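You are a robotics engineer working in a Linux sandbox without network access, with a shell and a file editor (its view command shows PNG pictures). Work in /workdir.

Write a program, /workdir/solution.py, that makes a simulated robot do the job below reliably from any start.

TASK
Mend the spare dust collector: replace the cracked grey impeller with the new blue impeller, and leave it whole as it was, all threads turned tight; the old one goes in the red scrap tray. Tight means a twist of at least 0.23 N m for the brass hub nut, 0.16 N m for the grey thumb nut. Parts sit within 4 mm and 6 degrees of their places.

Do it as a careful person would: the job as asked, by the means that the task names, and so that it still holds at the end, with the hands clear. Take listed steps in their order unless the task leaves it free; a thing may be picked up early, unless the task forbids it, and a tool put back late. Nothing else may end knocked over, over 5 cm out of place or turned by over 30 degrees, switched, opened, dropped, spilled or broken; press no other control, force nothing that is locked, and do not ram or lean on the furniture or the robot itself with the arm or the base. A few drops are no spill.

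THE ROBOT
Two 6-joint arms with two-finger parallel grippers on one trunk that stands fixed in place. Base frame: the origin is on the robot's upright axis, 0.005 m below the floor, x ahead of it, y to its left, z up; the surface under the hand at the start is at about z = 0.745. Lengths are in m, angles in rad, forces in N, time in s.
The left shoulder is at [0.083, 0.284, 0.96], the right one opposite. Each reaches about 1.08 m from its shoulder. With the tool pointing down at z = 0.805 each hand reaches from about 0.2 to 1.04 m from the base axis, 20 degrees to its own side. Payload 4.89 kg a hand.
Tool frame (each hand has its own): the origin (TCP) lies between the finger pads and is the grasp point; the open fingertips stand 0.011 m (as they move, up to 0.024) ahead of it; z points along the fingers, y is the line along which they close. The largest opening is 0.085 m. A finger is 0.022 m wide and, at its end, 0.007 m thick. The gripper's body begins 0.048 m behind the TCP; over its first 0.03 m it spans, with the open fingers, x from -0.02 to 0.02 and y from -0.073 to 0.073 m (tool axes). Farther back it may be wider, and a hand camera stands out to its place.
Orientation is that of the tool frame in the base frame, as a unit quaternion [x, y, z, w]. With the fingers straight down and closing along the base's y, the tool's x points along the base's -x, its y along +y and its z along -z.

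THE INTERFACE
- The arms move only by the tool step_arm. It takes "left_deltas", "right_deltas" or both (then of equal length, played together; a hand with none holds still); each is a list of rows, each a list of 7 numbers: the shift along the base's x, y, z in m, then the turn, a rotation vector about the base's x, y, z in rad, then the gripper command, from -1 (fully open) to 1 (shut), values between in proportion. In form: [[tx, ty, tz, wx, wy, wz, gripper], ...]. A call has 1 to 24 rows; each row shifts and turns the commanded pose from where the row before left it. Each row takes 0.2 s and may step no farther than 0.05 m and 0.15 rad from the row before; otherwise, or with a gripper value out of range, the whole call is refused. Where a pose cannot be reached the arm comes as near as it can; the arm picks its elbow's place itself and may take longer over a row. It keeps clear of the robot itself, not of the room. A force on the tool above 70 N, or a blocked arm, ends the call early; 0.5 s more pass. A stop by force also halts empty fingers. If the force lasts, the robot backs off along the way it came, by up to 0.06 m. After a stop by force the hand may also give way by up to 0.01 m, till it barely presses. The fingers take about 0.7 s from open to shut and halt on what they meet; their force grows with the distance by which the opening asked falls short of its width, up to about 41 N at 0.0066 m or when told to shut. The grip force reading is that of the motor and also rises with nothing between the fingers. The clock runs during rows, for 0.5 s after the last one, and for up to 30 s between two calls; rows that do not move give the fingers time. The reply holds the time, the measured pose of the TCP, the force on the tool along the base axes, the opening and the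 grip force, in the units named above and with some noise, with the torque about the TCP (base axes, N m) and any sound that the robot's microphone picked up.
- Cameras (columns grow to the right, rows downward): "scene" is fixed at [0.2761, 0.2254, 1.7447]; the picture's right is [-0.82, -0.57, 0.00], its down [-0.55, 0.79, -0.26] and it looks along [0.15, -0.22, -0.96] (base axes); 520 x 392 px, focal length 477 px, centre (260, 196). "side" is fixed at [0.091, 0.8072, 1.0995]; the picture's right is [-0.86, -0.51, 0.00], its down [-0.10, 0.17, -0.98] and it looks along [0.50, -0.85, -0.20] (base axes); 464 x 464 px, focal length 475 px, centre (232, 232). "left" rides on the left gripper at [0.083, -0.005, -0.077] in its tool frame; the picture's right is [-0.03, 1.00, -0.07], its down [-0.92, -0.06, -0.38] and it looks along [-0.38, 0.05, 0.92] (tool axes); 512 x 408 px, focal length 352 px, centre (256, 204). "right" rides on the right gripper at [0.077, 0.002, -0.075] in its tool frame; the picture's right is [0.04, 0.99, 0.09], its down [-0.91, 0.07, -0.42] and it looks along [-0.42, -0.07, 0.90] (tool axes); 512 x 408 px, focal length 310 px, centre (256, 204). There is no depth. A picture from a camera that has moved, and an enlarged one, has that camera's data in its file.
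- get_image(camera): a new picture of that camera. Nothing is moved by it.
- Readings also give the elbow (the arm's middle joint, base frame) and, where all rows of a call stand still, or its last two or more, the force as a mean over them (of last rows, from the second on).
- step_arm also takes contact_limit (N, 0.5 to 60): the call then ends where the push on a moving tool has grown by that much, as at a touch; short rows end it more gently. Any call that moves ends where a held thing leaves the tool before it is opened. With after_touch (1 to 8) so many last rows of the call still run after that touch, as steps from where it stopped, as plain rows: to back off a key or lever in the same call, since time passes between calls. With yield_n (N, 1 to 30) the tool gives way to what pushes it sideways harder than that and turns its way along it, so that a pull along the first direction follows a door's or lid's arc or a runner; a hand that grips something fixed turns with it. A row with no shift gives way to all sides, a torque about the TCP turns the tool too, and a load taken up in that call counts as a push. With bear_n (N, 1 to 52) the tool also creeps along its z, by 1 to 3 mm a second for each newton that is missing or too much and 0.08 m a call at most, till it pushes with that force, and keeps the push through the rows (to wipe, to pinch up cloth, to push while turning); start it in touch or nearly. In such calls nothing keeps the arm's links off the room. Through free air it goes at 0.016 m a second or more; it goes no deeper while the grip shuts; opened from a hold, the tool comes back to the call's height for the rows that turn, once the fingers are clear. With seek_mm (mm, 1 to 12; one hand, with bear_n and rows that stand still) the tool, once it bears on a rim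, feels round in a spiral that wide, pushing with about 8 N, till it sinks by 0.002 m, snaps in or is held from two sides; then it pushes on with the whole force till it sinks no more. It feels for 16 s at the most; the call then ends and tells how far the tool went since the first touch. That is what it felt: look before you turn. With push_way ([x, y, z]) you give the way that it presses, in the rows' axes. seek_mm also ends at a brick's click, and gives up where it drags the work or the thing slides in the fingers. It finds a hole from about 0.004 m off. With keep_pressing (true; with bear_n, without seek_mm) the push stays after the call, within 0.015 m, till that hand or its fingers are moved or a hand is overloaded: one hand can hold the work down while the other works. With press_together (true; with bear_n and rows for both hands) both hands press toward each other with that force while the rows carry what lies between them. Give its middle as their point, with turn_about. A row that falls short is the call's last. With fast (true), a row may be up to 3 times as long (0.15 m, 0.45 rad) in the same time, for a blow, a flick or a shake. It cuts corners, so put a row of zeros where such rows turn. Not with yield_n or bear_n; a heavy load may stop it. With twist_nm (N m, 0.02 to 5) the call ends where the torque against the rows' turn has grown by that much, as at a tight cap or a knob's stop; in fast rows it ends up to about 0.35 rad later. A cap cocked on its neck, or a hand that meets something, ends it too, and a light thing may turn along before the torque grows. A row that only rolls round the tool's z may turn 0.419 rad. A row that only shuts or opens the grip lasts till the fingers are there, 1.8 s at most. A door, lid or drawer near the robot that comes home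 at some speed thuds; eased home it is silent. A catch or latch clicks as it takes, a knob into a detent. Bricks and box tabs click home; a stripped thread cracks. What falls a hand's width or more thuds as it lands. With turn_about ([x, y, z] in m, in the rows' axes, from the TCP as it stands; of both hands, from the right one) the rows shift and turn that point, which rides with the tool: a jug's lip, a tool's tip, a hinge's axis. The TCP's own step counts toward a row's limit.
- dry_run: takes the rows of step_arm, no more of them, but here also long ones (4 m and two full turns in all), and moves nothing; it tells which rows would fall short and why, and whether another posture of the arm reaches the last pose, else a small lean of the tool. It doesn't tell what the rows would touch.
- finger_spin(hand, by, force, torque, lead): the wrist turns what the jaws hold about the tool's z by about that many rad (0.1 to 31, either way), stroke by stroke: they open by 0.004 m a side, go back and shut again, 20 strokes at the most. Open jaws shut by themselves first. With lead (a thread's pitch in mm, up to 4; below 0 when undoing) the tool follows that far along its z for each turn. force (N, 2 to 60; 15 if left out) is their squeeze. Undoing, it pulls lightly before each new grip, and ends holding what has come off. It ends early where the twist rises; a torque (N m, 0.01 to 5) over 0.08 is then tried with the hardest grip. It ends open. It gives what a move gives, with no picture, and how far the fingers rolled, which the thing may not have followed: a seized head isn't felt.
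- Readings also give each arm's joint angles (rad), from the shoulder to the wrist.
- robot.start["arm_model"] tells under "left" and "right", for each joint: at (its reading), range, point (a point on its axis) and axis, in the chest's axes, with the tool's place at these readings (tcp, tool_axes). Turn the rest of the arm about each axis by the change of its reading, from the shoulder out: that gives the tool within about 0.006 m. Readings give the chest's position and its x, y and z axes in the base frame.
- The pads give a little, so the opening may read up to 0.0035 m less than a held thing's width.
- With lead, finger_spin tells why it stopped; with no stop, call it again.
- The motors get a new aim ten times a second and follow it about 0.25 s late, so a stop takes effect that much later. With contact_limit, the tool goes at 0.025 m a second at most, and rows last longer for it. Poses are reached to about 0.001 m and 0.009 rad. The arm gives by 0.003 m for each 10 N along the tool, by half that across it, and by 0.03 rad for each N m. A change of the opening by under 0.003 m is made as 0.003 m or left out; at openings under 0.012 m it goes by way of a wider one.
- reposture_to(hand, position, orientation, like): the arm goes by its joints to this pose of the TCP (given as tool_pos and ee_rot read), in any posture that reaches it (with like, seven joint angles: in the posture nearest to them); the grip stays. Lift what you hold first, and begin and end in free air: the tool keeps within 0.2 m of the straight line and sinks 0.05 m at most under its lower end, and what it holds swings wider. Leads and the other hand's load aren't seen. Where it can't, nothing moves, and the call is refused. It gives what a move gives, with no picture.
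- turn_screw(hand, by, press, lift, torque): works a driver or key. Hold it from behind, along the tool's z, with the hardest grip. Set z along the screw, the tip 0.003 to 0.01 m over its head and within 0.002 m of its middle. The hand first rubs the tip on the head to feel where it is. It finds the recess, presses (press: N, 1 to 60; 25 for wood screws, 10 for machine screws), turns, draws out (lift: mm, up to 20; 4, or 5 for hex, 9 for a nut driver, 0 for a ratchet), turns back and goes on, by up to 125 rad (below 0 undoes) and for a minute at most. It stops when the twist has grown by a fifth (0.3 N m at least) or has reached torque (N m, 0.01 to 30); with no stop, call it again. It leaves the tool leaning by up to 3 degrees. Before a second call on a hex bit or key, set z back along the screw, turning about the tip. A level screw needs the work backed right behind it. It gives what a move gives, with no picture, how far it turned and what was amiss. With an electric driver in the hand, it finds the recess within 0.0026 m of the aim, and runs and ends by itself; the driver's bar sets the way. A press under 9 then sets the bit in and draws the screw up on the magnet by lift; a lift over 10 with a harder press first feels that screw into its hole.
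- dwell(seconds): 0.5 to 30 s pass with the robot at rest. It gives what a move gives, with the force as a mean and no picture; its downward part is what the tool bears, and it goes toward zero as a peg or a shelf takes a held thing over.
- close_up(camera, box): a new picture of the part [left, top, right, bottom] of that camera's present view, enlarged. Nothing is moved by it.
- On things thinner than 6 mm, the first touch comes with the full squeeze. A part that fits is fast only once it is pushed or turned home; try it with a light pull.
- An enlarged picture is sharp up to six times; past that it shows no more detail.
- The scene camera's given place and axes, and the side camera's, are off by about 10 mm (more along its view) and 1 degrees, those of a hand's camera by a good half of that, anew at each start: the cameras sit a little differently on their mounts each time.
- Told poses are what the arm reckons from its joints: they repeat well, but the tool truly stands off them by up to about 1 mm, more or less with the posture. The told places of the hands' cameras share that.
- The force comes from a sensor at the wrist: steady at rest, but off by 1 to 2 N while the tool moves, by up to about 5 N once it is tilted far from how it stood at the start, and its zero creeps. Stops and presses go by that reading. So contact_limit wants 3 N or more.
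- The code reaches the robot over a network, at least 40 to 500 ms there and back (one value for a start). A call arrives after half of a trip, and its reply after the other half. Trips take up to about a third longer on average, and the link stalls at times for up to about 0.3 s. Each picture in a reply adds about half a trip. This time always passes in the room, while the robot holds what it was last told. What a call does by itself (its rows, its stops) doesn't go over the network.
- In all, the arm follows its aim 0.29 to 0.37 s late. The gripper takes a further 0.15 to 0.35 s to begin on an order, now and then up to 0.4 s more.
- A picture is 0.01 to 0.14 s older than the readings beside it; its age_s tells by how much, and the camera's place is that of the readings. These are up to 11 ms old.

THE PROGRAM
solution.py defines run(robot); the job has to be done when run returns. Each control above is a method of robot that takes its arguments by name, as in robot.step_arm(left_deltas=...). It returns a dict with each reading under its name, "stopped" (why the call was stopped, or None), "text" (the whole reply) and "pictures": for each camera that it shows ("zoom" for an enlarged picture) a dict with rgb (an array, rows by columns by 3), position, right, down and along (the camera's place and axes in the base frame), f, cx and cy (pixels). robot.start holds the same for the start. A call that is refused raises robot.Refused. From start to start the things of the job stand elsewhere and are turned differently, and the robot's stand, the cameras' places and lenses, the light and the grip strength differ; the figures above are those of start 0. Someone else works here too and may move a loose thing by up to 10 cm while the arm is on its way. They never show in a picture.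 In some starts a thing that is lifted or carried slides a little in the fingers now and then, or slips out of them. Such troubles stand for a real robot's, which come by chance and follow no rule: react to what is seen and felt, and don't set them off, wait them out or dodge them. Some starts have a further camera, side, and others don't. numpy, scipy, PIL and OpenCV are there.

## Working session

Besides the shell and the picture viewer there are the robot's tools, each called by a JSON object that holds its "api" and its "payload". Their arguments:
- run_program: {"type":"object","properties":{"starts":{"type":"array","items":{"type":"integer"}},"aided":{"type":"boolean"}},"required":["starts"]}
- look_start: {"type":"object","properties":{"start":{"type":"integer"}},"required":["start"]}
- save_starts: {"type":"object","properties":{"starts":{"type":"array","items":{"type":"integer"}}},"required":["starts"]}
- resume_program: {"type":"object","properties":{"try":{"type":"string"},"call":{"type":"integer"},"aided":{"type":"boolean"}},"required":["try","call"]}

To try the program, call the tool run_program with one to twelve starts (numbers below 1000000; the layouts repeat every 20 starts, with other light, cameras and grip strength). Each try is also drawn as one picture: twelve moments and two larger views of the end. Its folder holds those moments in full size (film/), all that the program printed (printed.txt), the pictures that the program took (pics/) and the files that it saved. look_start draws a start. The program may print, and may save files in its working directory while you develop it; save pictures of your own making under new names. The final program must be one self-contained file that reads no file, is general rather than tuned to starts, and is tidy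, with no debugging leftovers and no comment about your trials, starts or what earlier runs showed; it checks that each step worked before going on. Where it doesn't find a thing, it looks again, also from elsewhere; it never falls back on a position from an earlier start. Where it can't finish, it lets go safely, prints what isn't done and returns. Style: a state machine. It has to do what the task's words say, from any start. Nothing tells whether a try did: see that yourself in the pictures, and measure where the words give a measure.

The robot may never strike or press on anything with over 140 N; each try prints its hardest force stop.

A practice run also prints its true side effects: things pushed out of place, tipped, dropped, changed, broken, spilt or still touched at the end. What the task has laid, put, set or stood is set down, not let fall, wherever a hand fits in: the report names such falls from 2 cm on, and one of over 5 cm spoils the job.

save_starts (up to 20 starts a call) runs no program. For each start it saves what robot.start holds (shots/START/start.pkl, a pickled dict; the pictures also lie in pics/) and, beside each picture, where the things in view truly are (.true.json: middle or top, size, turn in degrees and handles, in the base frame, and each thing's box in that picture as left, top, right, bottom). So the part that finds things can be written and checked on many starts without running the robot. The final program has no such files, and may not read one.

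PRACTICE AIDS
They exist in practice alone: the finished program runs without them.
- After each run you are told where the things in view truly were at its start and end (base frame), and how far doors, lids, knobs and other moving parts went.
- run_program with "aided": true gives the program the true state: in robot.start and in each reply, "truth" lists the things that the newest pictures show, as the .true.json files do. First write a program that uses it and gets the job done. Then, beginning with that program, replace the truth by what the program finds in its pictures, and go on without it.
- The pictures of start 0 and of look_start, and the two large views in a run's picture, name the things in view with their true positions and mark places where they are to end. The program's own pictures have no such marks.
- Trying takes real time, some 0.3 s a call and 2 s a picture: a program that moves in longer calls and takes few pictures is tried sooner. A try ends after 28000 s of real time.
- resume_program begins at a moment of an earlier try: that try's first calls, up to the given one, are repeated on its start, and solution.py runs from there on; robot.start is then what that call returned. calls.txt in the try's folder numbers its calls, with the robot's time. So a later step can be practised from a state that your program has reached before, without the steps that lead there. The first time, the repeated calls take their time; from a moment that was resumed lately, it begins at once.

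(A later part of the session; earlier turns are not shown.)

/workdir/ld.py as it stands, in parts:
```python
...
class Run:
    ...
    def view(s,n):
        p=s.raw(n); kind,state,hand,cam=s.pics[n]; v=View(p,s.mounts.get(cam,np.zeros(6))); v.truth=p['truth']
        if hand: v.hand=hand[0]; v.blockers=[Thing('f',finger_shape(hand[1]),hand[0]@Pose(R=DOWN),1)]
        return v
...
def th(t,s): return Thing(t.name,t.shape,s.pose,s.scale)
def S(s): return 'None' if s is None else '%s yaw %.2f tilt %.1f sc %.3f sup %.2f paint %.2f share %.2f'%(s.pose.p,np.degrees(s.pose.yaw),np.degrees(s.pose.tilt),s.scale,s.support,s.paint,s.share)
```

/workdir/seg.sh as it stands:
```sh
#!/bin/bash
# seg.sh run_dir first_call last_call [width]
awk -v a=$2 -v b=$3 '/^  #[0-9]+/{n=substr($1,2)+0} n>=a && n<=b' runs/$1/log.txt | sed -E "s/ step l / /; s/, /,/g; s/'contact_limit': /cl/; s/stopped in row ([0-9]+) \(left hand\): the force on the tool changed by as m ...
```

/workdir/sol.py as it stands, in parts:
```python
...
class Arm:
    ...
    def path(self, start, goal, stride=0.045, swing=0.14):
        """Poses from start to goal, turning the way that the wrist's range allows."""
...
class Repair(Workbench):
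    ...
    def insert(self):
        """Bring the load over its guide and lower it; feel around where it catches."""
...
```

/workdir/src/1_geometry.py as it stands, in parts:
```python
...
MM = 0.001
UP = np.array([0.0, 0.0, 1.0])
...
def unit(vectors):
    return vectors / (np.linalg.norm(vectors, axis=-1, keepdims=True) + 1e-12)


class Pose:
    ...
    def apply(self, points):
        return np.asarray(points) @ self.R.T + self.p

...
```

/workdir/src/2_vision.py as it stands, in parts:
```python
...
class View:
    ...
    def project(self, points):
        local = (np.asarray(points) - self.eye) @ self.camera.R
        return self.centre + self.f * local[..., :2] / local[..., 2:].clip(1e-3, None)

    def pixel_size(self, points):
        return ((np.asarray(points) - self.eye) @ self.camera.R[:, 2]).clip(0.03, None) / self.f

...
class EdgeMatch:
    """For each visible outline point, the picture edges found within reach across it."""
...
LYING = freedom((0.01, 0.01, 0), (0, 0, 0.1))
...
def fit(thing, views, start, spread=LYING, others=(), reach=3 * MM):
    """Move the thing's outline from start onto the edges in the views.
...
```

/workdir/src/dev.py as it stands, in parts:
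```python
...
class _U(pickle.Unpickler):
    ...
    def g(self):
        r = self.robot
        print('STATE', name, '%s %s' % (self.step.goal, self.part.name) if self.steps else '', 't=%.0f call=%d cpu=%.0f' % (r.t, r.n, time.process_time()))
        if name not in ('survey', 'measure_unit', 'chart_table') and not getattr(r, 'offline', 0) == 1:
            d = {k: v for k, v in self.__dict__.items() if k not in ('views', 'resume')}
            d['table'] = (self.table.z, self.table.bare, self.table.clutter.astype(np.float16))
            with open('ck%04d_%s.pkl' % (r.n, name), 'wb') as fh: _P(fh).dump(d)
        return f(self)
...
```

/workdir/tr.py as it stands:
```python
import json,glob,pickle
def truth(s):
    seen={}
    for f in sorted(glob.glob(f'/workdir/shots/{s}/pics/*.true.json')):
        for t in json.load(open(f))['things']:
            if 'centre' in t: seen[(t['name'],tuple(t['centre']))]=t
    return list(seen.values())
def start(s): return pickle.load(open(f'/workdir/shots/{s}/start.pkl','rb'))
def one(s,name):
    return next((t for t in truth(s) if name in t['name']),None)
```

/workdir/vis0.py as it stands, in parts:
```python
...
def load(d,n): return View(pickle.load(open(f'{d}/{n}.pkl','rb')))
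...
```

View /workdir/v/m.png

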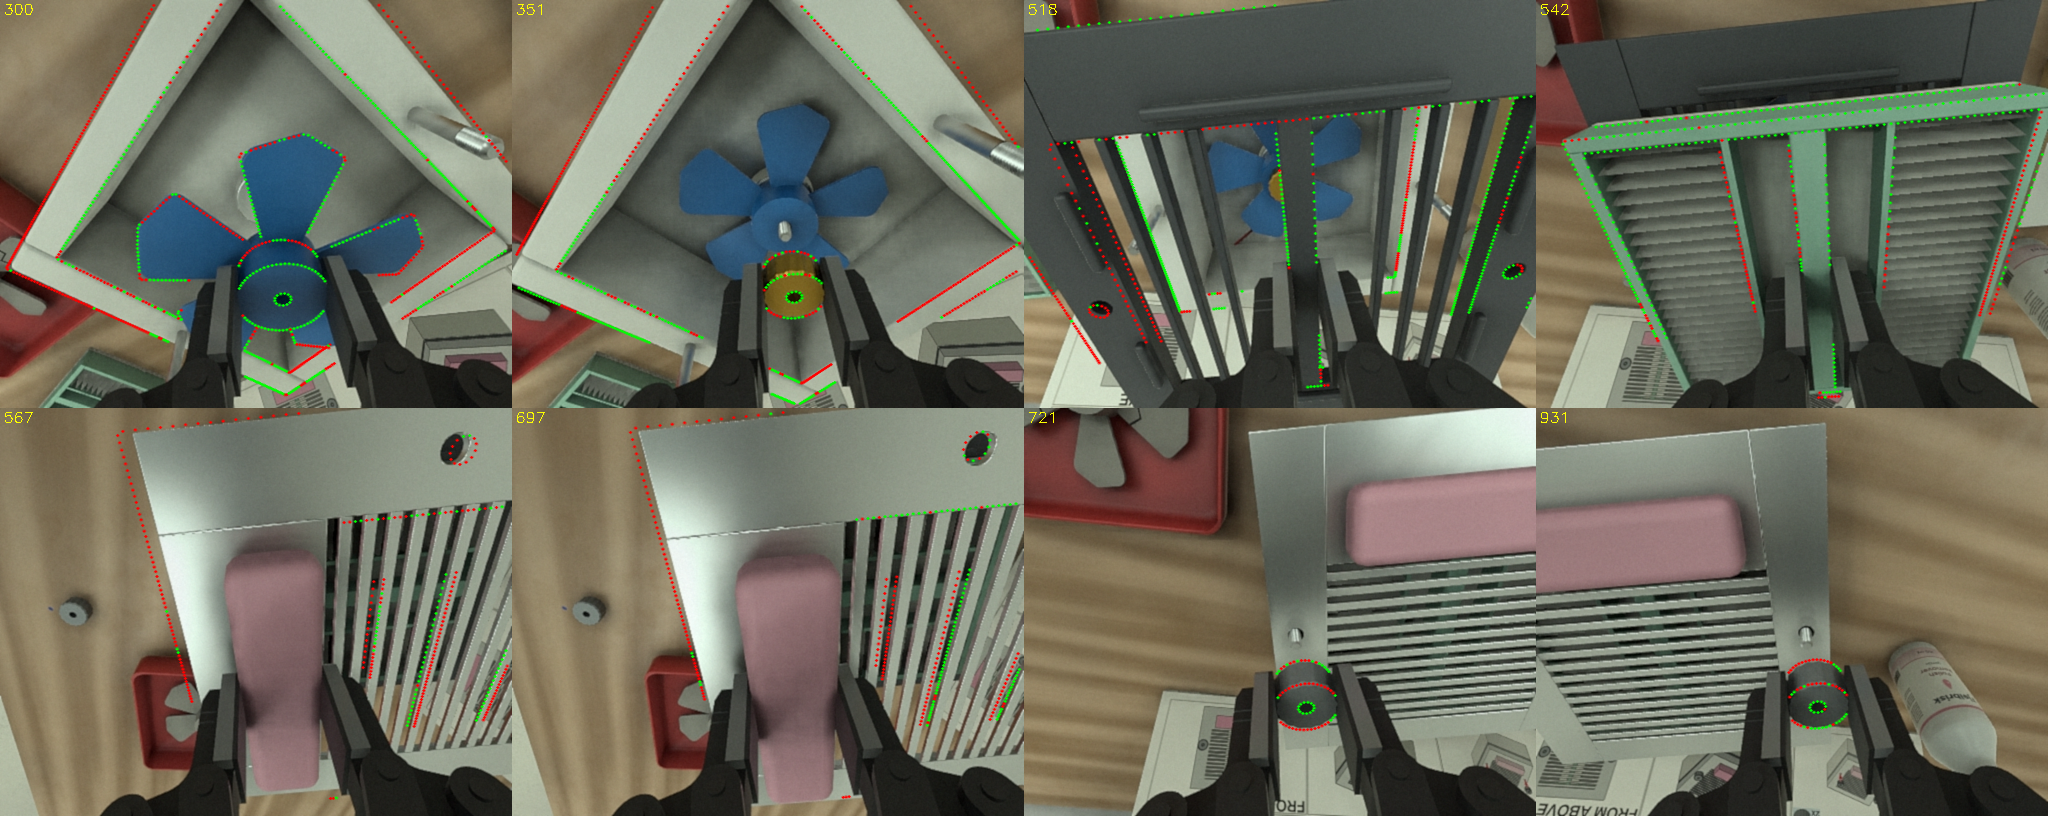

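```bash
cd /workdir && ./seg.sh 010_start53 153 171 170; echo; ./seg.sh 010_start53 684 703 170
```

```text
  #153 321 n1 d[0.0,0.0,0.0] w0.00  [0.2992,0.1796,0.8518] y19.7 t0.1 F [-0.1,0.5,-0.5] T [-0.04,-0.02,0.01] g 0.0504 0.0 
  #154 322 n2 d[0.0,0.0,53.5] w0.00  [0.2999,0.1801,0.9057] y19.7 t0.1 F [-0.1,0.1,-0.2] T [0.0,-0.02,-0.03] g 0.0504 0.0 
  #155 324 n4 d[0.0,0.0,0.0] w-1.48  [0.2999,0.18,0.9056] y-65.1 t0.2 F [-0.2,0.0,0.3] T [-0.01,-0.04,-0.03] g 0.0504 0.1 
  #156 326 n7 d[196.4,-128.5,86.5] w-0.09  [0.4962,0.0514,0.9916] y-69.6 t0.4 F [-0.3,0.3,0.1] T [-0.05,-0.02,-0.02] g 0.0504 0.0 
  #157 pic left
    fit grille #157 dof3 [0.5453 0.0686 0.8256] yaw -70.2 tilt 0.0 sc 1.050 sup 0.94 paint 1.00 share 0.99 moved [-0.3 -0.5  0. ]
    fit grille #157 dof3 [0.5453 0.0686 0.8256] yaw -70.2 tilt 0.0 sc 1.050 sup 0.94 paint 1.00 share 0.99 moved [-0. -0.  0.]
STATE pick_up take off grille t=326 call=157 cpu=20
  #158 328 n3 d[-0.5,-0.1,-70.0] w-0.01  [0.4953,0.0508,0.9221] y-70.0 t0.2 F [-0.5,0.1,0.3] T [0.0,-0.08,-0.01] g 0.0504 0.0 
  #159 pic left
    fit grille #159 dof3 [0.5453 0.0688 0.8256] yaw -70.3 tilt 0.0 sc 1.050 sup 0.97 paint 1.00 share 0.73 moved [0.1 0.2 0. ]
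  #160 330 n1 d[0.0,0.2,-27.5] w-0.00  [0.4963,0.0515,0.8943] y-70.0 t0.2 F [0.1,0.7,0.2] T [-0.08,0.02,0.0] g 0.0504 0.0 
  #161 331 n1 d[-0.5,-0.4,0.2] w-0.00  [0.4951,0.051,0.8942] y-70.6 t0.3 F [-0.3,0.3,0.0] T [-0.02,-0.03,0.01] g 0.0504 0.0 
  #162 333 n6 d[0.0,0.0,-22.5] w-0.00 {cl3.0} [0.4949,0.051,0.8719] y-70.6 t0.3 F [0.3,1.0,0.9] T [-0.15,0.05,-0.01] g 0.0504 0.0 
  #163 335 n1 d[0.0,0.0,0.0] w0.00  [0.4949,0.051,0.8719] y-70.5 t0.3 F [-0.7,0.2,0.7] T [-0.08,-0.13,0.0] g 0.0296 43.4 
  #164 338 n10 d[0.0,0.0,37.3] w0.00 {cl7} [0.4948,0.0512,0.9082] y-70.6 t0.5 F [0.0,0.2,-1.6] T [-0.03,0.05,-0.02] g 0.0296 43.0 
STATE lay_down take off grille t=338 call=164 cpu=20
  #165 340 n2 d[0.0,0.0,59.6] w0.00  [0.4955,0.0516,0.9684] y-70.5 t0.3 F [-0.1,0.4,-1.7] T [-0.05,0.02,-0.02] g 0.0296 43.2 
  #166 342 n6 d[-116.0,221.0,0.0] w0.00  [0.3795,0.2718,0.9683] y-70.5 t0.1 F [0.4,-0.3,-1.4] T [0.04,0.09,-0.01] g 0.0296 42.8 
  #167 344 n5 d[0.0,0.0,-150.0] w0.00  [0.379,0.2719,0.8183] y-70.5 t0.1 F [0.2,-0.1,-1.0] T [0.0,0.07,0.0] g 0.0296 42.9 
  #168 345 n1 d[0.0,0.0,-13.0] w0.00  [0.3791,0.2719,0.805] y-70.5 t0.1 F [-0.3,0.3,-0.6] T [-0.05,-0.01,-0.01] g 0.0296 42.9 
  #169 347 n7 d[0.0,0.0,-20.0] w0.00 {cl3.0} [0.3788,0.272,0.7937] y-70.5 t0.3 F [-1.5,0.1,1.4] T [-0.05,-0.25,-0.02] g 0.0296 42.8 TOUCH 6
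  #170 348 n1 d[0.0,0.0,0.0] w0.00  [0.3792,0.272,0.7937] y-70.6 t0.3 F [-0.3,-0.1,-0.1] T [0.01,-0.03,-0.02] g 0.0508 0.0 
STATE inspect take off grille t=348 call=170 cpu=20
  #171 350 n4 d[0.7,-0.0,120.2] w0.00  [0.3797,0.2723,0.9143] y-70.0 t0.2 F [-0.2,-0.5,-0.9] T [0.06,-0.02,-0.02] g 0.0508 0.0 

  #684 1151 n4 d[-2.8,-0.5,112.2] w0.00  [0.3809,0.2719,0.923] y-69.9 t0.4 F [0.7,0.0,-0.1] T [0.04,0.08,-0.04] g 0.0508 0.0 
  #685 pic left
      T blue impeller [0.548,0.071,0.782] 65.0 0 [0.771,0.793]
      T padded grille [0.431,0.289,0.768] -70.0 0 [0.747,0.788]
    fit grille #685 dof3 [0.4309 0.2898 0.7477] yaw -69.9 tilt 0.0 sc 1.050 sup 0.99 paint 1.00 share 0.98 moved [ 0.5 -0.   0. ]
STATE pick_up fit grille t=1151 call=685 cpu=25
  #686 1153 n3 d[0.3,-0.2,-79.1] w-0.00  [0.3803,0.2723,0.8439] y-69.9 t0.2 F [0.5,-0.1,0.4] T [0.03,0.06,0.0] g 0.0508 0.0 
  #687 pic left
    fit grille #687 dof3 [0.4307 0.2898 0.7477] yaw -69.9 tilt 0.0 sc 1.050 sup 0.98 paint 1.00 share 0.74 moved [-0.1  0.   0. ]
  #688 1154 n1 d[-0.2,0.1,-27.5] w-0.00  [0.3808,0.2722,0.8162] y-69.9 t0.1 F [0.6,0.4,0.7] T [0.0,0.06,-0.02] g 0.0508 0.0 
  #689 1156 n1 d[0.2,-0.4,0.3] w-0.00  [0.3807,0.2722,0.8164] y-69.9 t0.4 F [0.1,0.3,0.8] T [0.0,-0.02,-0.02] g 0.0508 0.0 
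  #690 1157 n1 d[0.3,-0.4,0.2] w-0.00  [0.3809,0.2712,0.8163] y-69.9 t0.4 F [-0.2,0.6,0.9] T [-0.05,-0.04,0.0] g 0.0508 0.0 
  #691 1159 n6 d[0.0,0.0,-22.5] w0.00 {cl3.0} [0.381,0.2711,0.7943] y-69.9 t0.4 F [-0.2,-0.5,0.0] T [0.1,-0.03,0.01] g 0.0508 0.0 
  #692 1161 n1 d[0.0,0.0,0.0] w0.00  [0.3812,0.271,0.7945] y-69.9 t0.2 F [0.9,-0.5,0.1] T [0.07,0.14,-0.03] g 0.0296 42.9 
  #693 1162 n2 d[0.0,0.0,6.0] w0.00 {cl7} [0.3817,0.2714,0.8001] y-70.3 t0.2 F [0.1,0.1,-1.2] T [0.03,0.03,-0.03] g 0.0296 43.0 
STATE insert fit grille t=1162 call=693 cpu=25
  #694 1164 n4 d[0.0,0.0,169.9] w0.00  [0.3809,0.2716,0.9696] y-70.3 t0.0 F [0.0,0.0,-1.7] T [0.04,0.02,-0.02] g 0.0296 42.8 
  #695 1166 n6 d[115.5,-221.6,0.0] w0.01  [0.4966,0.0493,0.9698] y-69.8 t0.1 F [-0.1,0.9,-0.3] T [-0.13,0.01,-0.01] g 0.0296 43.1 
  #696 1168 n2 d[0.0,0.0,-41.3] w-0.00  [0.4965,0.0499,0.9285] y-69.8 t0.2 F [0.1,0.2,-0.4] T [-0.01,0.03,0.0] g 0.0296 42.7 
  #697 pic left
      T padded grille [0.547,0.068,0.902] -70.0 0 [0.881,0.923]
    fit grille #697 dof6 [0.5475 0.0687 0.8816] yaw -69.9 tilt 0.3 sc 1.050 sup 0.88 paint 1.00 share 0.33 moved [ 1.5 -0.1 -0.1]
    fit grille #697 dof3 [0.5475 0.0687 0.8817] yaw -70.0 tilt 0.0 sc 1.050 sup 0.94 paint 1.00 share 0.33 moved [ 1.5 -0.   0. ]
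    fit fan guard #697 dof3 [0.5464 0.069  0.8166] yaw -69.9 tilt 0.0 sc 1.050 sup 0.00 paint 0.00 share 0.00 moved [0. 0. 0.]
  #698 pic zoom
  #699 1170 n1 d[-1.5,-0.1,-22.0] w0.00  [0.4952,0.0501,0.9073] y-69.8 t0.2 F [0.1,0.4,-0.8] T [-0.02,0.01,-0.02] g 0.0296 42.8 
  #700 1171 n1 d[-0.1,-0.0,-0.4] w0.00  [0.4951,0.05,0.9063] y-69.2 t0.2 F [-0.2,0.0,-0.4] T [0.0,0.0,0.0] g 0.0296 43.6 
  #701 1174 n13 d[0.0,0.0,-38.3] w0.00 {cl3.0} [0.4954,0.0495,0.8726] y-69.2 t0.2 F [-0.4,0.6,-0.1] T [-0.07,-0.13,0.0] g 0.0296 42.6 TOUCH 13
  #702 1176 n1 d[0.0,0.0,0.0] w0.00  [0.4954,0.0493,0.8724] y-69.2 t0.2 F [-0.2,0.8,0.1] T [-0.09,-0.05,-0.03] g 0.0508 0.0 
STATE inspect fit grille t=1176 call=702 cpu=25
  #703 1178 n4 d[1.4,0.8,119.7] w-0.00  [0.4962,0.0508,0.9921] y-69.8 t0.3 F [0.1,0.7,0.1] T [-0.06,0.0,-0.05] g 0.0508 0.1 
```

```bash
cd /workdir && cat > res.py <<'E'
"""per-edge residuals of a shape: lateral (outward +) and height error, pooled over symmetric edges"""
from ld import *
def residuals(thing,groups,spread=LYING):
    rows={}
    for views,pose,others,scale in groups:
        thing.scale=scale
        s=fit(thing,views,pose,spread,others); print([v.n for v in views],S(s),((s.pose.p-pose.p)*1e3).round(1))
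        t=th(thing,s)
        for v in views:
            m=EdgeMatch(v,t,others,2*MM)
            if not m.count: continue
            k=np.argmax(m.trust*np.exp(-.5*(m.offsets*m.pixel_size[:,None]/1.5e-3)**2),1); i=np.arange(m.count)
            off=m.offsets[i,k]; ok=m.trust[i,k]>.4
            for j in i[ok]:
                p=m.local[j]; key=None
                for a,b,drop in t.shape.ledges:
                    for dz in {0,drop}:
                        d=unit(b-a); q=p+dz*UP-a
                        if np.linalg.norm(q-d*(q@d))<.01 and 0<q@d<np.linalg.norm(b-a):
                            out=np.array([d[1],-d[0],0]); key=('x' if abs(out[0])>.9 else 'y' if abs(out[1])>.9 else 'd',round(float(out@p),1),round(p[2],1))
                for x,y,z,rr in t.shape.circles:
                    q=p-(x,y,z)
                    if abs(q[2])<.01 and abs(np.hypot(*q[:2])-rr)<.01: out=unit(q); key=('c',rr,z)
                if key is None: continue
                J=[((v.project(t.pose.apply((p+.1*e)*t.mm))-m.pixels[j])@m.across[j])/.1 for e in (out,UP)]
                w=m.pixel_size[j]/m.noise[j]
                rows.setdefault(key,[]).append((J[0]*w,J[1]*w,off[j]*w))
    for key,a in sorted(rows.items()):
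        a=np.array(a)
        if len(a)<10: continue
        o=optimize.least_squares(lambda x:np.r_[a[:,:2]@x-a[:,2],x/2],[0,0],loss='cauchy'); c=np.sqrt(np.diag(np.linalg.inv(o.jac.T@o.jac+1e-6*np.eye(2))))
        print('  ',key,len(a),'out %.2f up %.2f'%tuple(o.x),'+-',c.round(2),'mad %.2f'%np.median(abs(o.fun)))
def grp(r,name,ns,at=None):
    job=r.job((at or max(ns))+1); t=getattr(job,name) if hasattr(job,name) else job.thumb_nuts[int(name)]
    return t,([r.view(n) for n in ns],t.pose,job.others(t),t.scale)
E
python3 - <<'E'
import sys; sys.path.insert(0,'/workdir')
from res import *
r=Run('010_start53')
print([(n,p[1][:40].replace('take off','off')) for n,p in r.pics.items() if n>45 and p[0]=='left'])
E
```

```text
[(49, 'inspect off first thumb nut'), (51, 'unscrew off first thumb nut'), (102, 'inspect off first thumb nut'), (105, 'inspect off second thumb nut'), (107, 'unscrew off second thumb nut'), (152, 'inspect off second thumb nut'), (157, 'inspect off grille'), (159, 'pick_up off grille'), (172, 'inspect off grille'), (176, 'inspect off filter'), (178, 'pick_up off filter'), (192, 'inspect off filter'), (195, 'inspect off fan guard'), (197, 'pick_up off fan guard'), (209, 'inspect off fan guard'), (214, 'inspect off hub nut'), (216, 'unscrew off hub nut'), (262, 'inspect off hub nut'), (267, 'inspect scrap cracked impeller'), (269, 'pick_up scrap cracked impeller'), (280, 'scrap scrap cracked impeller'), (286, 'inspect scrap cracked impeller'), (289, 'inspect fit blue impeller'), (291, 'pick_up fit blue impeller'), (300, 'insert fit blue impeller'), (333, 'inspect fit blue impeller'), (338, 'inspect fit hub nut'), (340, 'pick_up fit hub nut'), (351, 'insert fit hub nut'), (503, 'inspect fit hub nut'), (508, 'inspect fit fan guard'), (510, 'pick_up fit fan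 guard'), (518, 'insert fit fan guard'), (529, 'inspect fit fan guard'), (532, 'inspect fit filter'), (534, 'pick_up fit filter'), (542, 'insert fit filter'), (553, 'inspect fit filter'), (557, 'inspect fit grille'), (559, 'pick_up fit grille'), (567, 'insert fit grille'), (685, 'inspect fit grille'), (687, 'pick_up fit grille'), (697, 'insert fit grille'), (704, 'inspect fit grille'), (709, 'inspect fit second thumb nut'), (711, 'pick_up fit second thumb nut'), (721, 'insert fit second thumb nut'), (848, 'inspect fit second thumb nut'), (850, 'screw_down fit second thumb nut'), (918, 'inspect fit second thumb nut'), (921, 'inspect fit first thumb nut'), (923, 'pick_up fit first thumb nut'), (931, 'insert fit first thumb nut'), (1050, 'inspect fit first thumb nut')]
```

```bash
cd /workdir && cat > t11.py <<'E'
from res import *
r=Run('010_start53')
for name,gs in (('case',[(214,216),(267,269),(300,333,351),(503,)]),('guard',[(195,197),(209,508,510),(529,)]),('filter',[(176,178),(192,532,534),(553,)]),('grille',[(157,159),(172,557,559),(685,687)]),
   ('hub_nut',[(214,216),(262,338,340),(503,)]),('0',[(49,51),(102,921,923),(1050,)]),('new_impeller',[(289,291),(333,351)])):
    print(name); g=[grp(r,name,ns) for ns in gs]; residuals(g[0][0],[x[1] for x in g])
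E
python3 t11.py | cut -c1-150 | sed 's/np.float64//g'
```

```text
case
[214, 216] [0.5449 0.0696 0.7477] yaw -70.11 tilt 0.0 sc 1.050 sup 0.71 paint 1.00 share 0.77 [ 0.1 -0.   0. ]
[267, 269] [0.5442 0.0698 0.7477] yaw -70.06 tilt 0.0 sc 1.050 sup 0.69 paint 1.00 share 0.88 [0.2 0.2 0. ]
[300, 333, 351] [0.5444 0.07   0.7477] yaw -70.15 tilt 0.0 sc 1.050 sup 0.60 paint 1.00 share 0.89 [0.4 0.3 0. ]
[503] [0.5458 0.069  0.7477] yaw -69.55 tilt 0.0 sc 1.050 sup 0.76 paint 1.00 share 0.78 [0. 0. 0.]
   ('x', -65.5, (65.0)) 1142 out 0.05 up 0.12 +- [0.01 0.04] mad 1.08
   ('x', 84.5, (65.0)) 927 out -1.74 up 1.13 +- [0.02 0.03] mad 1.16
   ('y', -69.8, (65.0)) 978 out -0.23 up -1.16 +- [0.01 0.02] mad 0.76
   ('y', 84.5, (65.0)) 1073 out -0.52 up -0.03 +- [0.01 0.03] mad 1.03
guard
[195, 197] [0.5455 0.0684 0.8166] yaw -70.15 tilt 0.0 sc 1.050 sup 0.85 paint 1.00 share 0.97 [0.1 0.  0. ]
[209, 508, 510] [0.6104 0.4294 0.7477] yaw -70.00 tilt 0.0 sc 1.050 sup 0.88 paint 1.00 share 0.97 [-0.1  0.   0. ]
[529] [0.5464 0.0692 0.8166] yaw -69.94 tilt 0.0 sc 1.050 sup 0.89 paint 1.00 share 0.95 [0. 0. 0.]
   ('c', 3.2, 8.4) 142 out 0.23 up -0.44 +- [0.03 0.07] mad 0.73
   ('x', -62.3, (0.0)) 526 out 0.14 up -0.24 +- [0.06 0.15] mad 0.48
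   ('x', -62.3, (8.4)) 488 out 0.43 up 0.01 +- [0.08 0.18] mad 0.84
   ('x', 4.6, (8.4)) 493 out 0.13 up -2.13 +- [0.02 0.54] mad 0.62
   ('x', 84.5, (8.4)) 718 out -0.42 up 0.12 +- [0.06 0.1 ] mad 0.60
   ('y', -60.2, (0.0)) 158 out -0.71 up -0.26 +- [0.2  0.26] mad 0.33
   ('y', -60.2, (8.4)) 424 out 0.04 up -1.00 +- [0.02 0.04] mad 0.84
   ('y', 84.5, (8.4)) 513 out -0.09 up -0.68 +- [0.01 0.04] mad 0.49
filter
[176, 178] [0.5451 0.0685 0.8254] yaw -70.23 tilt 0.0 sc 1.050 sup 0.98 paint 1.00 share 1.00 [-0.3 -0.1  0. ]
[192, 532, 534] [ 0.69   -0.1893  0.7477] yaw -69.61 tilt 0.0 sc 1.050 sup 1.00 paint 1.00 share 1.00 [0.  0.1 0. ]
[553] [0.5464 0.0697 0.8254] yaw -69.87 tilt 0.0 sc 1.050 sup 1.00 paint 1.00 share 1.00 [0. 0. 0.]
   ('x', -58.3, (17.0)) 498 out 0.11 up -0.51 +- [0.05 0.12] mad 0.36
   ('x', 4.6, (17.0)) 419 out -0.11 up -0.06 +- [0.02 0.33] mad 0.58
   ('x', 22.7, (17.0)) 447 out -0.07 up -0.73 +- [0.03 0.19] mad 0.39
   ('x', 62.0, (17.0)) 529 out 0.26 up -1.03 +- [0.05 0.12] mad 0.43
   ('y', -58.3, (17.0)) 479 out 0.18 up -0.24 +- [0.01 0.03] mad 0.50
   ('y', 62.0, (3.0)) 115 out 0.22 up -1.62 +- [0.11 0.74] mad 0.21
   ('y', 62.0, (17.0)) 339 out -0.05 up -0.14 +- [0.02 0.04] mad 0.47
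grille
[157, 159] [0.5453 0.0687 0.8256] yaw -70.27 tilt 0.0 sc 1.050 sup 0.95 paint 1.00 share 0.99 [0.  0.1 0. ]
[172, 557, 559] [0.4302 0.2897 0.7477] yaw -70.31 tilt 0.0 sc 1.050 sup 0.98 paint 1.00 share 0.99 [-0.   0.1  0. ]
[685, 687] [0.4308 0.2898 0.7477] yaw -69.90 tilt 0.0 sc 1.050 sup 0.98 paint 1.00 share 0.98 [-0.1  0.   0. ]
   ('c', 3.2, 20) 130 out -0.07 up -0.23 +- [0.03 0.14] mad 1.22
   ('x', -58.0, (20.0)) 422 out -0.06 up -0.15 +- [0.02 0.05] mad 0.97
   ('x', 84.5, (20.0)) 654 out -0.02 up 0.08 +- [0.01 0.03] mad 0.36
   ('y', -66.8, (20.0)) 74 out 0.32 up -0.10 +- [1.39 1.48] mad 0.49
   ('y', -36.8, (20.0)) 114 out -12.03 up -17.21 +- [4.52 6.43] mad 0.28
   ('y', -18.7, (20.0)) 183 out 0.53 up -1.49 +- [0.1  0.42] mad 0.34
   ('y', 3.7, (20.0)) 175 out 0.91 up -2.11 +- [0.1  0.25] mad 0.22
   ('y', 15.6, (20.0)) 27 out -0.05 up 0.01 +- [0.38 1.97] mad 0.08
   ('y', 33.7, (20.0)) 192 out 0.67 up -1.07 +- [0.1  0.16] mad 0.28
   ('y', 63.7, (20.0)) 172 out -0.06 up -0.21 +- [0.1  0.13] mad 0.25
   ('y', 84.5, (20.0)) 719 out -0.03 up -0.25 +- [0.02 0.04] mad 0.45
hub_nut
[214, 216] [0.5444 0.0691 0.7932] yaw -70.05 tilt 0.0 sc 1.050 sup 0.95 paint 0.70 share 0.75 [-0.2 -0.   0. ]
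[262, 338, 340] [ 0.3502 -0.1191  0.7477] yaw -40.35 tilt 0.0 sc 1.050 sup 0.81 paint 0.93 share 1.00 [ 0.1 -0.   0. ]
[503] [0.5456 0.0685 0.7932] yaw -69.55 tilt 0.0 sc 1.050 sup 0.98 paint 0.67 share 0.75 [ 0. -0.  0.]
   ('c', 2.75, 11.3) 72 out -0.13 up 0.11 +- [0.05 0.14] mad 0.79
   ('c', 11.0, 0) 53 out 0.14 up 0.98 +- [0.07 0.22] mad 0.47
   ('c', 11.0, 11.3) 195 out 0.17 up -0.48 +- [0.03 0.07] mad 0.97
0
[49, 51] [0.516 0.141 0.853] yaw -70.16 tilt 0.0 sc 1.050 sup 0.67 paint 1.00 share 1.00 [-0.2  0.1  0. ]
[102, 921, 923] [ 0.3489 -0.0409  0.7477] yaw 20.39 tilt 0.0 sc 1.050 sup 0.93 paint 1.00 share 1.00 [0.  0.1 0. ]
[1050] [0.5187 0.1394 0.8467] yaw -68.65 tilt 0.0 sc 1.050 sup 0.86 paint 1.00 share 0.75 [ 0. -0.  0.]
   ('c', 2.75, 12.2) 72 out -0.11 up 0.60 +- [0.04 0.09] mad 0.57
   ('c', 11.0, 0) 87 out -0.24 up 0.53 +- [0.09 0.27] mad 1.04
   ('c', 11.0, 12.2) 197 out 0.12 up -0.56 +- [0.03 0.07] mad 0.88
new_impeller
[289, 291] [0.3679 0.0789 0.7477] yaw 46.31 tilt 0.0 sc 1.050 sup 0.90 paint 1.00 share 1.00 [-0.1 -0.1  0. ]
[333, 351] [0.544  0.0698 0.7719] yaw 1.32 tilt 0.0 sc 1.050 sup 0.83 paint 1.00 share 1.00 [-0.   0.1  0. ]
   ('c', 2.85, 20.8) 48 out -0.21 up 0.42 +- [0.06 0.15] mad 0.90
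   ('c', 15.9, 8) 79 out -0.11 up 0.18 +- [0.07 0.26] mad 1.95
   ('c', 15.9, 20.8) 174 out -0.01 up 0.27 +- [0.02 0.06] mad 0.42
   ('d', 47.7, (7.1)) 10 out -0.22 up 0.10 +- [0.12 0.39] mad 0.65
```

```bash
cd /workdir && grep -A2 twists runs/010_start53/log.txt | grep -v '#' | cut -c1-420; ./seg.sh 010_start53 356 396 150; ./seg.sh 010_start53 480 499 150
```

```text
twists [ 0.    0.02  0.02  0.02  0.02  0.    0.02  0.    0.02  0.02  0.02  0.02  0.02  0.03  0.    0.02  0.03  0.02  0.02  0.03  0.02  0.02  0.03  0.02  0.02  0.02  0.04  0.02  0.03  0.03  0.02  0.02  0.03
  0.03  0.02  0.02  0.04  0.02  0.02  0.02  0.02  0.02 -0.    0.02  0.    0.02  0.02 -0.02  0.02  0.02  0.02  0.02  0.   -0.    0.02  0.02  0.    0.02  0.02 -0.02  0.02  0.02  0.    0.03  0.06  0.04
  0.15  0.12  0.12  0.18  0.19  0.19  0.2   0.32  0.34  0.43]
--
twists [ 0.    0.02  0.    0.02  0.   -0.01  0.02  0.   -0.01  0.02 -0.02  0.02  0.    0.02 -0.01 -0.02  0.    0.02  0.    0.    0.02  0.02  0.02  0.02  0.02  0.   -0.01  0.02  0.    0.    0.02  0.02  0.02
  0.    0.    0.    0.   -0.01  0.02  0.    0.02 -0.01  0.    0.    0.02  0.    0.02  0.02  0.    0.    0.02  0.02  0.    0.    0.02  0.02 -0.01 -0.01 -0.01 -0.01 -0.01  0.   -0.01  0.   -0.01 -0.01
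 -0.01  0.02  0.    0.    0.    0.02  0.    0.02 -0.01  0.    0.02  0.    0.02 -0.01  0.    0.   -0.02]
--
twists [ 0.   -0.11 -0.02  0.06  0.06  0.04  0.22  0.26  0.09  0.18  0.16  0.28  0.3   0.29  0.32]
--
twists [ 0.    0.02 -0.01  0.02  0.01  0.    0.02  0.01  0.03  0.02  0.01  0.02  0.02  0.01  0.02  0.01  0.03  0.03  0.02  0.    0.02  0.03  0.01  0.01  0.02  0.01  0.02  0.01  0.02  0.02  0.01  0.02  0.01
  0.01  0.05  0.03  0.14 -0.05  0.16  0.07  0.04 -0.17  0.09 -0.01  0.08  0.17  0.3   0.33]
  #356 650 n1 d[0.3,-0.1,-0.1] w-0.00  [0.5476,0.0689,0.8335] y143.4 t2.8 F [-0.4,0.0,0.3] T [0.0,-0.05,0.01] g 0.0236 43.2 
  #357 651 n1 d[0.3,-0.1,0.0] w-0.00  [0.5476,0.0688,0.8335] y143.4 t2.5 F [-0.5,0.4,0.4] T [-0.06,-0.08,0.0] g 0.0236 42.0 
  #358 652 n1 d[0.3,-0.0,0.0] w-0.00  [0.5485,0.0692,0.8332] y143.4 t2.8 F [-0.5,-0.2,0.0] T [0.04,-0.07,0.01] g 0.0236 42.4 
  #359 654 n1 d[-0.3,-0.3,0.2] w-0.00  [0.5486,0.0692,0.8333] y143.4 t2.8 F [-0.6,-0.2,-0.1] T [0.04,-0.08,0.0] g 0.0236 42.6 
  #360 655 n1 d[-0.4,-0.3,0.1] w-0.00  [0.5476,0.0677,0.8332] y143.4 t2.9 F [0.0,0.0,0.0] T [0.03,0.01,0.01] g 0.0236 42.2 
  #361 656 n4 d[0.0,0.0,-9.8] w0.00 {cl3.0} [0.5474,0.0676,0.8264] y143.4 t3.0 F [-0.4,-0.3,0.3] T [0.02,0.0,0.0] g 0.0236 42.7 TOUCH 4
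STATE screw_down fit hub nut t=656 call=361 cpu=23
  #362 658 n1 d[0.0,0.0,-2.0] w0.00  [0.5471,0.0674,0.826] y143.4 t3.0 F [-2.3,-0.4,4.2] T [0.02,0.0,0.01] g 0.0236 42.6 
  #363 662 n15 d[0.0,0.0,-0.9] w-5.79 {'twist_nm': 0.12} [0.5474,0.0685,0.8227] y171.5 t2.8 F [-2.5,2.5,-0.2] T [0.11,-0.29,0.01] g 0.0236 42.7 
  #364 664 n1 d[0.0,0.0,0.0] w0.00  [0.5475,0.0683,0.8228] y170.9 t2.8 F [-0.4,0.1,0.1] T [-0.01,-0.07,0.0] g 0.034 0.1 
  #365 668 n15 d[0.0,0.0,2.0] w5.79  [0.5479,0.0677,0.8252] y143.4 t2.8 F [-0.6,0.1,0.2] T [-0.01,-0.11,-0.01] g 0.034 0.1 
  #366 669 n1 d[0.0,0.0,0.0] w0.00  [0.5478,0.0679,0.8243] y143.4 t2.7 F [0.0,0.4,-0.1] T [-0.03,0.0,0.02] g 0.0232 43.4 
  #367 670 n1 d[0.0,0.0,-2.0] w0.00  [0.5478,0.0679,0.8243] y143.4 t2.8 F [-0.3,0.5,2.4] T [-0.03,0.03,0.02] g 0.0232 42.4 
  #368 675 n15 d[0.0,0.0,-0.9] w-5.79 {'twist_nm': 0.12} [0.5481,0.0682,0.8224] y170.9 t2.8 F [-1.2,0.2,3.7] T [0.14,-0.23,0.02] g 0.0232 42.5 
  #369 676 n1 d[0.0,0.0,0.0] w0.00  [0.548,0.0682,0.8215] y170.9 t2.8 F [-0.5,-0.3,0.6] T [0.03,-0.08,-0.01] g 0.0344 0.2 
  #370 680 n15 d[0.0,0.0,2.0] w5.79  [0.548,0.0686,0.8227] y143.4 t2.8 F [0.1,0.7,0.2] T [-0.09,0.0,0.0] g 0.0344 0.0 
  #371 682 n1 d[0.0,0.0,0.0] w0.00  [0.5476,0.0682,0.8227] y143.5 t2.8 F [-0.4,0.3,0.4] T [-0.08,0.01,-0.01] g 0.0236 42.8 
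  #372 683 n1 d[0.0,0.0,-2.0] w0.00  [0.5476,0.0682,0.8227] y143.5 t2.8 F [-1.3,0.9,5.1] T [-0.05,0.04,-0.01] g 0.0236 42.7 
  #373 689 n15 d[0.0,0.0,-0.9] w-5.79 {'twist_nm': 0.12} [0.5475,0.0682,0.8209] y171.3 t2.9 F [-0.7,1.0,5.6] T [0.29,-0.03,0.01] g 0.0236 42.4 
  #374 691 n1 d[0.0,0.0,0.0] w0.00  [0.5474,0.0682,0.8209] y171.2 t2.8 F [0.1,0.1,0.4] T [0.01,0.0,-0.01] g 0.0344 0.0 
  #375 695 n15 d[0.0,0.0,2.0] w5.79  [0.5481,0.0683,0.8208] y143.5 t2.7 F [-0.6,0.0,0.2] T [0.02,-0.08,-0.02] g 0.0344 0.0 
  #376 696 n1 d[0.0,0.0,0.0] w0.00  [0.5477,0.0679,0.8209] y143.3 t2.7 F [-0.7,-0.2,0.1] T [-0.04,-0.04,-0.02] g 0.0236 42.4 
  #377 698 n1 d[0.0,0.0,-2.0] w0.00  [0.5477,0.0679,0.8209] y143.3 t2.7 F [-1.6,1.0,4.9] T [-0.06,-0.01,-0.02] g 0.0236 42.7 
  #378 704 n15 d[0.0,0.0,-0.9] w-5.79 {'twist_nm': 0.12} [0.548,0.0684,0.8191] y171.3 t2.8 F [-1.7,0.7,4.3] T [0.14,-0.17,0.03] g 0.0236 42.2 
  #379 706 n1 d[0.0,0.0,0.0] w0.00  [0.548,0.0683,0.8191] y171.3 t2.8 F [-0.3,-0.1,0.4] T [0.03,-0.06,0.0] g 0.034 0.0 
  #380 710 n15 d[0.0,0.0,2.0] w5.79  [0.5474,0.068,0.8186] y143.6 t2.6 F [-0.5,0.2,0.1] T [-0.04,-0.06,0.01] g 0.034 0.1 
  #381 712 n1 d[0.0,0.0,0.0] w0.00  [0.5478,0.068,0.8189] y143.5 t2.6 F [-1.2,-0.8,0.2] T [-0.1,-0.02,0.0] g 0.0236 42.8 
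  #382 713 n1 d[0.0,0.0,-2.0] w0.00  [0.5478,0.068,0.8189] y143.5 t2.6 F [-2.0,0.7,4.6] T [-0.11,0.0,0.0] g 0.0236 43.0 
  #383 719 n15 d[0.0,0.0,-0.9] w-5.79 {'twist_nm': 0.12} [0.5479,0.0683,0.8175] y171.3 t2.7 F [-2.5,2.0,5.3] T [0.03,-0.23,0.0] g 0.0236 42.6 
  #384 721 n1 d[0.0,0.0,0.0] w0.00  [0.5479,0.0683,0.8175] y171.2 t2.7 F [-0.1,0.5,0.4] T [-0.06,-0.01,-0.02] g 0.0344 0.1 
  #385 725 n15 d[0.0,0.0,2.0] w5.79  [0.5481,0.0683,0.8167] y143.6 t2.9 F [-0.3,0.4,-0.4] T [-0.07,-0.04,-0.02] g 0.0344 0.1 
  #386 727 n1 d[0.0,0.0,0.0] w0.00  [0.5476,0.0681,0.8173] y143.5 t2.9 F [0.2,0.4,1.3] T [-0.08,0.07,-0.01] g 0.0236 43.5 
  #387 728 n1 d[0.0,0.0,-2.0] w0.00  [0.5476,0.0681,0.8173] y143.5 t2.9 F [-0.8,1.0,4.8] T [-0.08,0.06,-0.02] g 0.0236 42.4 
  #388 729 n24 d[0.0,0.0,-0.7] w-4.63 {'twist_nm': 0.12} [0.5472,0.0677,0.8172] y123.1 t2.8 F [-0.3,0.7,1.1] T [0.02,-0.07,-0.04] g 0.0236 42.5 stoppe
STATE tighten fit hub nut t=729 call=388 cpu=23
  #389 731 n1 d[0.0,0.0,0.0] w0.00  [0.5472,0.0677,0.8173] y123.1 t2.8 F [-0.2,0.0,0.4] T [0.0,-0.04,0.01] g 0.034 0.0 
  #390 732 n1 d[0.0,0.0,0.0] w0.35  [0.5473,0.0678,0.8173] y143.4 t2.7 F [-0.4,0.1,0.0] T [0.01,-0.07,0.01] g 0.034 0.2 
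  #391 733 n3 d[0.0,0.0,2.7] w0.00  [0.5469,0.0682,0.8204] y143.3 t0.2 F [0.1,-0.3,0.0] T [0.07,0.03,0.0] g 0.034 0.0 
  #392 735 dwel l n1 d[0.0,0.0,0.0] w0.00 {'seconds': 0.5} [0.5469,0.0681,0.8204] y143.3 t0.2 F [-0.2,-0.3,-0.2] T [0.04,-0.03,-0.01] g 0.034 0.0 
  #393 736 n1 d[0.0,0.0,0.0] w0.00  [0.5471,0.0684,0.8204] y143.3 t0.2 F [1.0,1.5,-0.2] T [0.04,-0.01,0.0] g 0.0236 42.7 
  #394 737 n1 d[0.0,0.0,-5.0] w0.00  [0.5472,0.0684,0.8204] y143.3 t0.3 F [-3.8,5.3,12.0] T [0.08,0.03,-0.02] g 0.0236 43.1 
  #395 739 n3 d[0.0,0.0,0.0] w-0.07  [0.5471,0.0684,0.8204] y139.5 t0.3 F [-4.6,5.9,14.9] T [-0.01,0.04,0.02] g 0.0236 42.6 
  #396 740 n3 d[0.0,0.0,0.0] w-0.07  [0.5471,0.0683,0.8204] y135.3 t0.3 F [-4.3,6.0,14.9] T [-0.01,0.07,0.01] g 0.0236 42.6 
  #480 865 dwel l n1 d[0.0,0.0,0.0] w0.00 {'seconds': 0.5} [0.5472,0.0687,0.8179] y-141.2 t0.4 F [-4.5,5.3,10.6] T [0.21,0.18,0.05] g 0.0232 42.5 
  #481 867 n3 d[0.0,0.0,0.0] w-0.07  [0.5471,0.0687,0.8179] y-144.3 t0.2 F [-2.3,4.0,6.2] T [-0.13,-0.37,0.34] g 0.0232 43.0 
  #482 868 dwel l n1 d[0.0,0.0,0.0] w0.00 {'seconds': 0.5} [0.547,0.0687,0.8181] y-144.8 t0.2 F [-0.4,3.0,5.1] T [0.22,-0.2,0.19] g 0.0232 42.9 
  #483 869 dwel l n1 d[0.0,0.0,0.0] w0.00 {'seconds': 0.5} [0.547,0.0687,0.818] y-145.1 t0.2 F [-1.3,3.6,5.4] T [-0.06,-0.35,0.07] g 0.0232 42.9 
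  #484 871 dwel l n1 d[0.0,0.0,0.0] w0.00 {'seconds': 0.5} [0.547,0.0686,0.8179] y-145.2 t0.3 F [-2.1,4.6,9.9] T [0.47,0.58,0.18] g 0.0232 42.8 
  #485 872 n3 d[0.0,0.0,0.0] w-0.07  [0.5469,0.0685,0.8179] y-148.3 t0.3 F [-4.4,5.4,7.7] T [-0.31,-0.27,0.51] g 0.0232 42.8 
  #486 873 dwel l n1 d[0.0,0.0,0.0] w0.00 {'seconds': 0.5} [0.5468,0.0685,0.8178] y-148.8 t0.1 F [-3.3,5.1,10.0] T [0.44,0.44,0.4] g 0.0232 43.1 
  #487 875 dwel l n1 d[0.0,0.0,0.0] w0.00 {'seconds': 0.5} [0.5468,0.0686,0.8177] y-149.1 t0.0 F [-2.9,5.0,9.4] T [0.51,0.42,0.26] g 0.0236 42.8 
  #488 876 dwel l n1 d[0.0,0.0,0.0] w0.00 {'seconds': 0.5} [0.5469,0.0686,0.8176] y-149.3 t0.1 F [-5.0,6.4,9.4] T [-0.24,-0.26,0.09] g 0.0236 42.9 
  #489 878 n3 d[0.0,0.0,0.0] w-0.07  [0.5468,0.0684,0.8176] y-152.1 t0.2 F [-3.6,4.8,7.8] T [-0.32,-0.25,0.53] g 0.0236 43.3 
  #490 879 dwel l n1 d[0.0,0.0,0.0] w0.00 {'seconds': 0.5} [0.5466,0.0685,0.8173] y-152.7 t0.4 F [-1.3,2.6,5.3] T [0.3,-0.15,0.25] g 0.0236 43.2 
  #491 880 dwel l n1 d[0.0,0.0,0.0] w0.00 {'seconds': 0.5} [0.5467,0.0685,0.8172] y-152.9 t0.3 F [-3.6,4.7,7.0] T [-0.43,-0.37,0.11] g 0.0236 43.2 
  #492 882 dwel l n1 d[0.0,0.0,0.0] w0.00 {'seconds': 0.5} [0.5467,0.0685,0.8171] y-153.1 t0.3 F [-2.9,4.5,8.4] T [0.44,0.36,0.45] g 0.0236 43.0 
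  #493 883 n3 d[0.0,0.0,0.0] w-0.07  [0.5462,0.0684,0.8171] y-156.1 t0.1 F [-6.0,4.3,7.5] T [-0.04,0.04,0.71] g 0.0236 42.7 
  #494 884 dwel l n1 d[0.0,0.0,0.0] w0.00 {'seconds': 0.5} [0.5463,0.0684,0.8171] y-156.7 t0.2 F [-4.9,3.6,8.0] T [0.35,0.31,0.53] g 0.0236 42.8 
  #495 886 dwel l n1 d[0.0,0.0,0.0] w0.00 {'seconds': 0.5} [0.5463,0.0683,0.817] y-157.0 t0.3 F [-5.9,4.8,9.0] T [0.06,0.35,0.45] g 0.0236 42.6 
  #496 887 dwel l n1 d[0.0,0.0,0.0] w0.00 {'seconds': 0.5} [0.5463,0.0684,0.8169] y-157.2 t0.2 F [-4.9,4.9,5.1] T [-0.58,-0.34,0.0] g 0.0236 42.4 
twists [ 0.    0.02  0.02  0.02  0.02  0.    0.02  0.    0.02  0.02  0.02  0.02  0.02  0.03  0.    0.02  0.03  0.02  0.02  0.03  0.02  0.02  0.03  0.0
  0.03  0.02  0.02  0.04  0.02  0.02  0.02  0.02  0.02 -0.    0.02  0.    0.02  0.02 -0.02  0.02  0.02  0.02  0.02  0.   -0.    0.02  0.02  0.    0.02
  0.15  0.12  0.12  0.18  0.19  0.19  0.2   0.32  0.34  0.43]
  #497 888 n1 d[0.0,0.0,5.0] w0.03  [0.5465,0.0675,0.817] y-156.3 t0.3 F [-4.4,2.2,-0.2] T [-0.4,-0.18,-0.32] g 0.0236 42.5 
  #498 891 n1 d[0.0,0.0,0.0] w0.00  [0.5467,0.0675,0.817] y-156.0 t0.2 F [-0.2,0.8,-0.1] T [-0.09,-0.02,-0.03] g 0.034 0.0 
STATE inspect fit hub nut t=891 call=498 cpu=23
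  #499 892 n2 d[0.0,0.0,76.0] w0.00  [0.548,0.0674,0.8953] y-155.8 t0.2 F [-0.6,0.6,-0.4] T [-0.07,-0.1,-0.01] g 0.034 0.2 
```

```bash
cd /workdir && grep -rhi "mean" runs/00*/printed.txt runs/00*/log.txt runs/010*/log.txt 2>/dev/null | sed -E 's/.*g [0-9.]+ [0-9.]+//' | cut -c1-200 | sed -E 's/[-0-9.]+/N/g' | sort | uniq -c | sort -rn | head; python3 - <<'E'
import pickle,glob
for f in sorted(glob.glob('/workdir/runs/008_start0/*.pkl'))[:1]:
    d=pickle.load(open(f,'rb')); print(d.keys()); print(list(d['read'].keys()))
E
head -c 600 runs/010_start53/calls.txt; grep -n dwell runs/010_start53/calls.txt | head -3; ls runs/010_start53 | grep -v -E '^(ck|p[0-9])'
```

```text
dict_keys(['position', 'right', 'down', 'along', 'f', 'cx', 'cy', 'age_s', 'rgb', 'truth', 'read'])
['stopped', 'text', 'taken']
1 1.2 s step_arm
2 4.1 s step_arm
3 5.6 s step_arm
4 9.1 s step_arm
5 9.4 s get_image
6 11.9 s step_arm
7 13.0 s step_arm
8 14.5 s step_arm
9 18.6 s step_arm
10 19.0 s get_image
11 22.2 s step_arm
12 22.5 s get_image
13 26.2 s step_arm
14 26.4 s get_image
15 30.0 s step_arm
16 31.7 s step_arm
17 32.0 s get_image
18 36.5 s step_arm
19 37.7 s step_arm
20 38.1 s get_image
21 41.6 s step_arm
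22 42.9 s step_arm
23 43.3 s get_image
24 47.2 s step_arm
25 48.5 s step_arm
26 52.9 s step_arm
27 54.4 s step_arm
28 56.4 s step_arm
29 57.7 s step_arm
30 59.5 s step_arm
31 59.8 s get_image
32 62.1 s step_ar392:392 734.7 s dwell
462:462 840.4 s dwell
463:463 841.6 s dwell
calls.txt
film
film.png
log.txt
pics
printed.txt
solution.py
```

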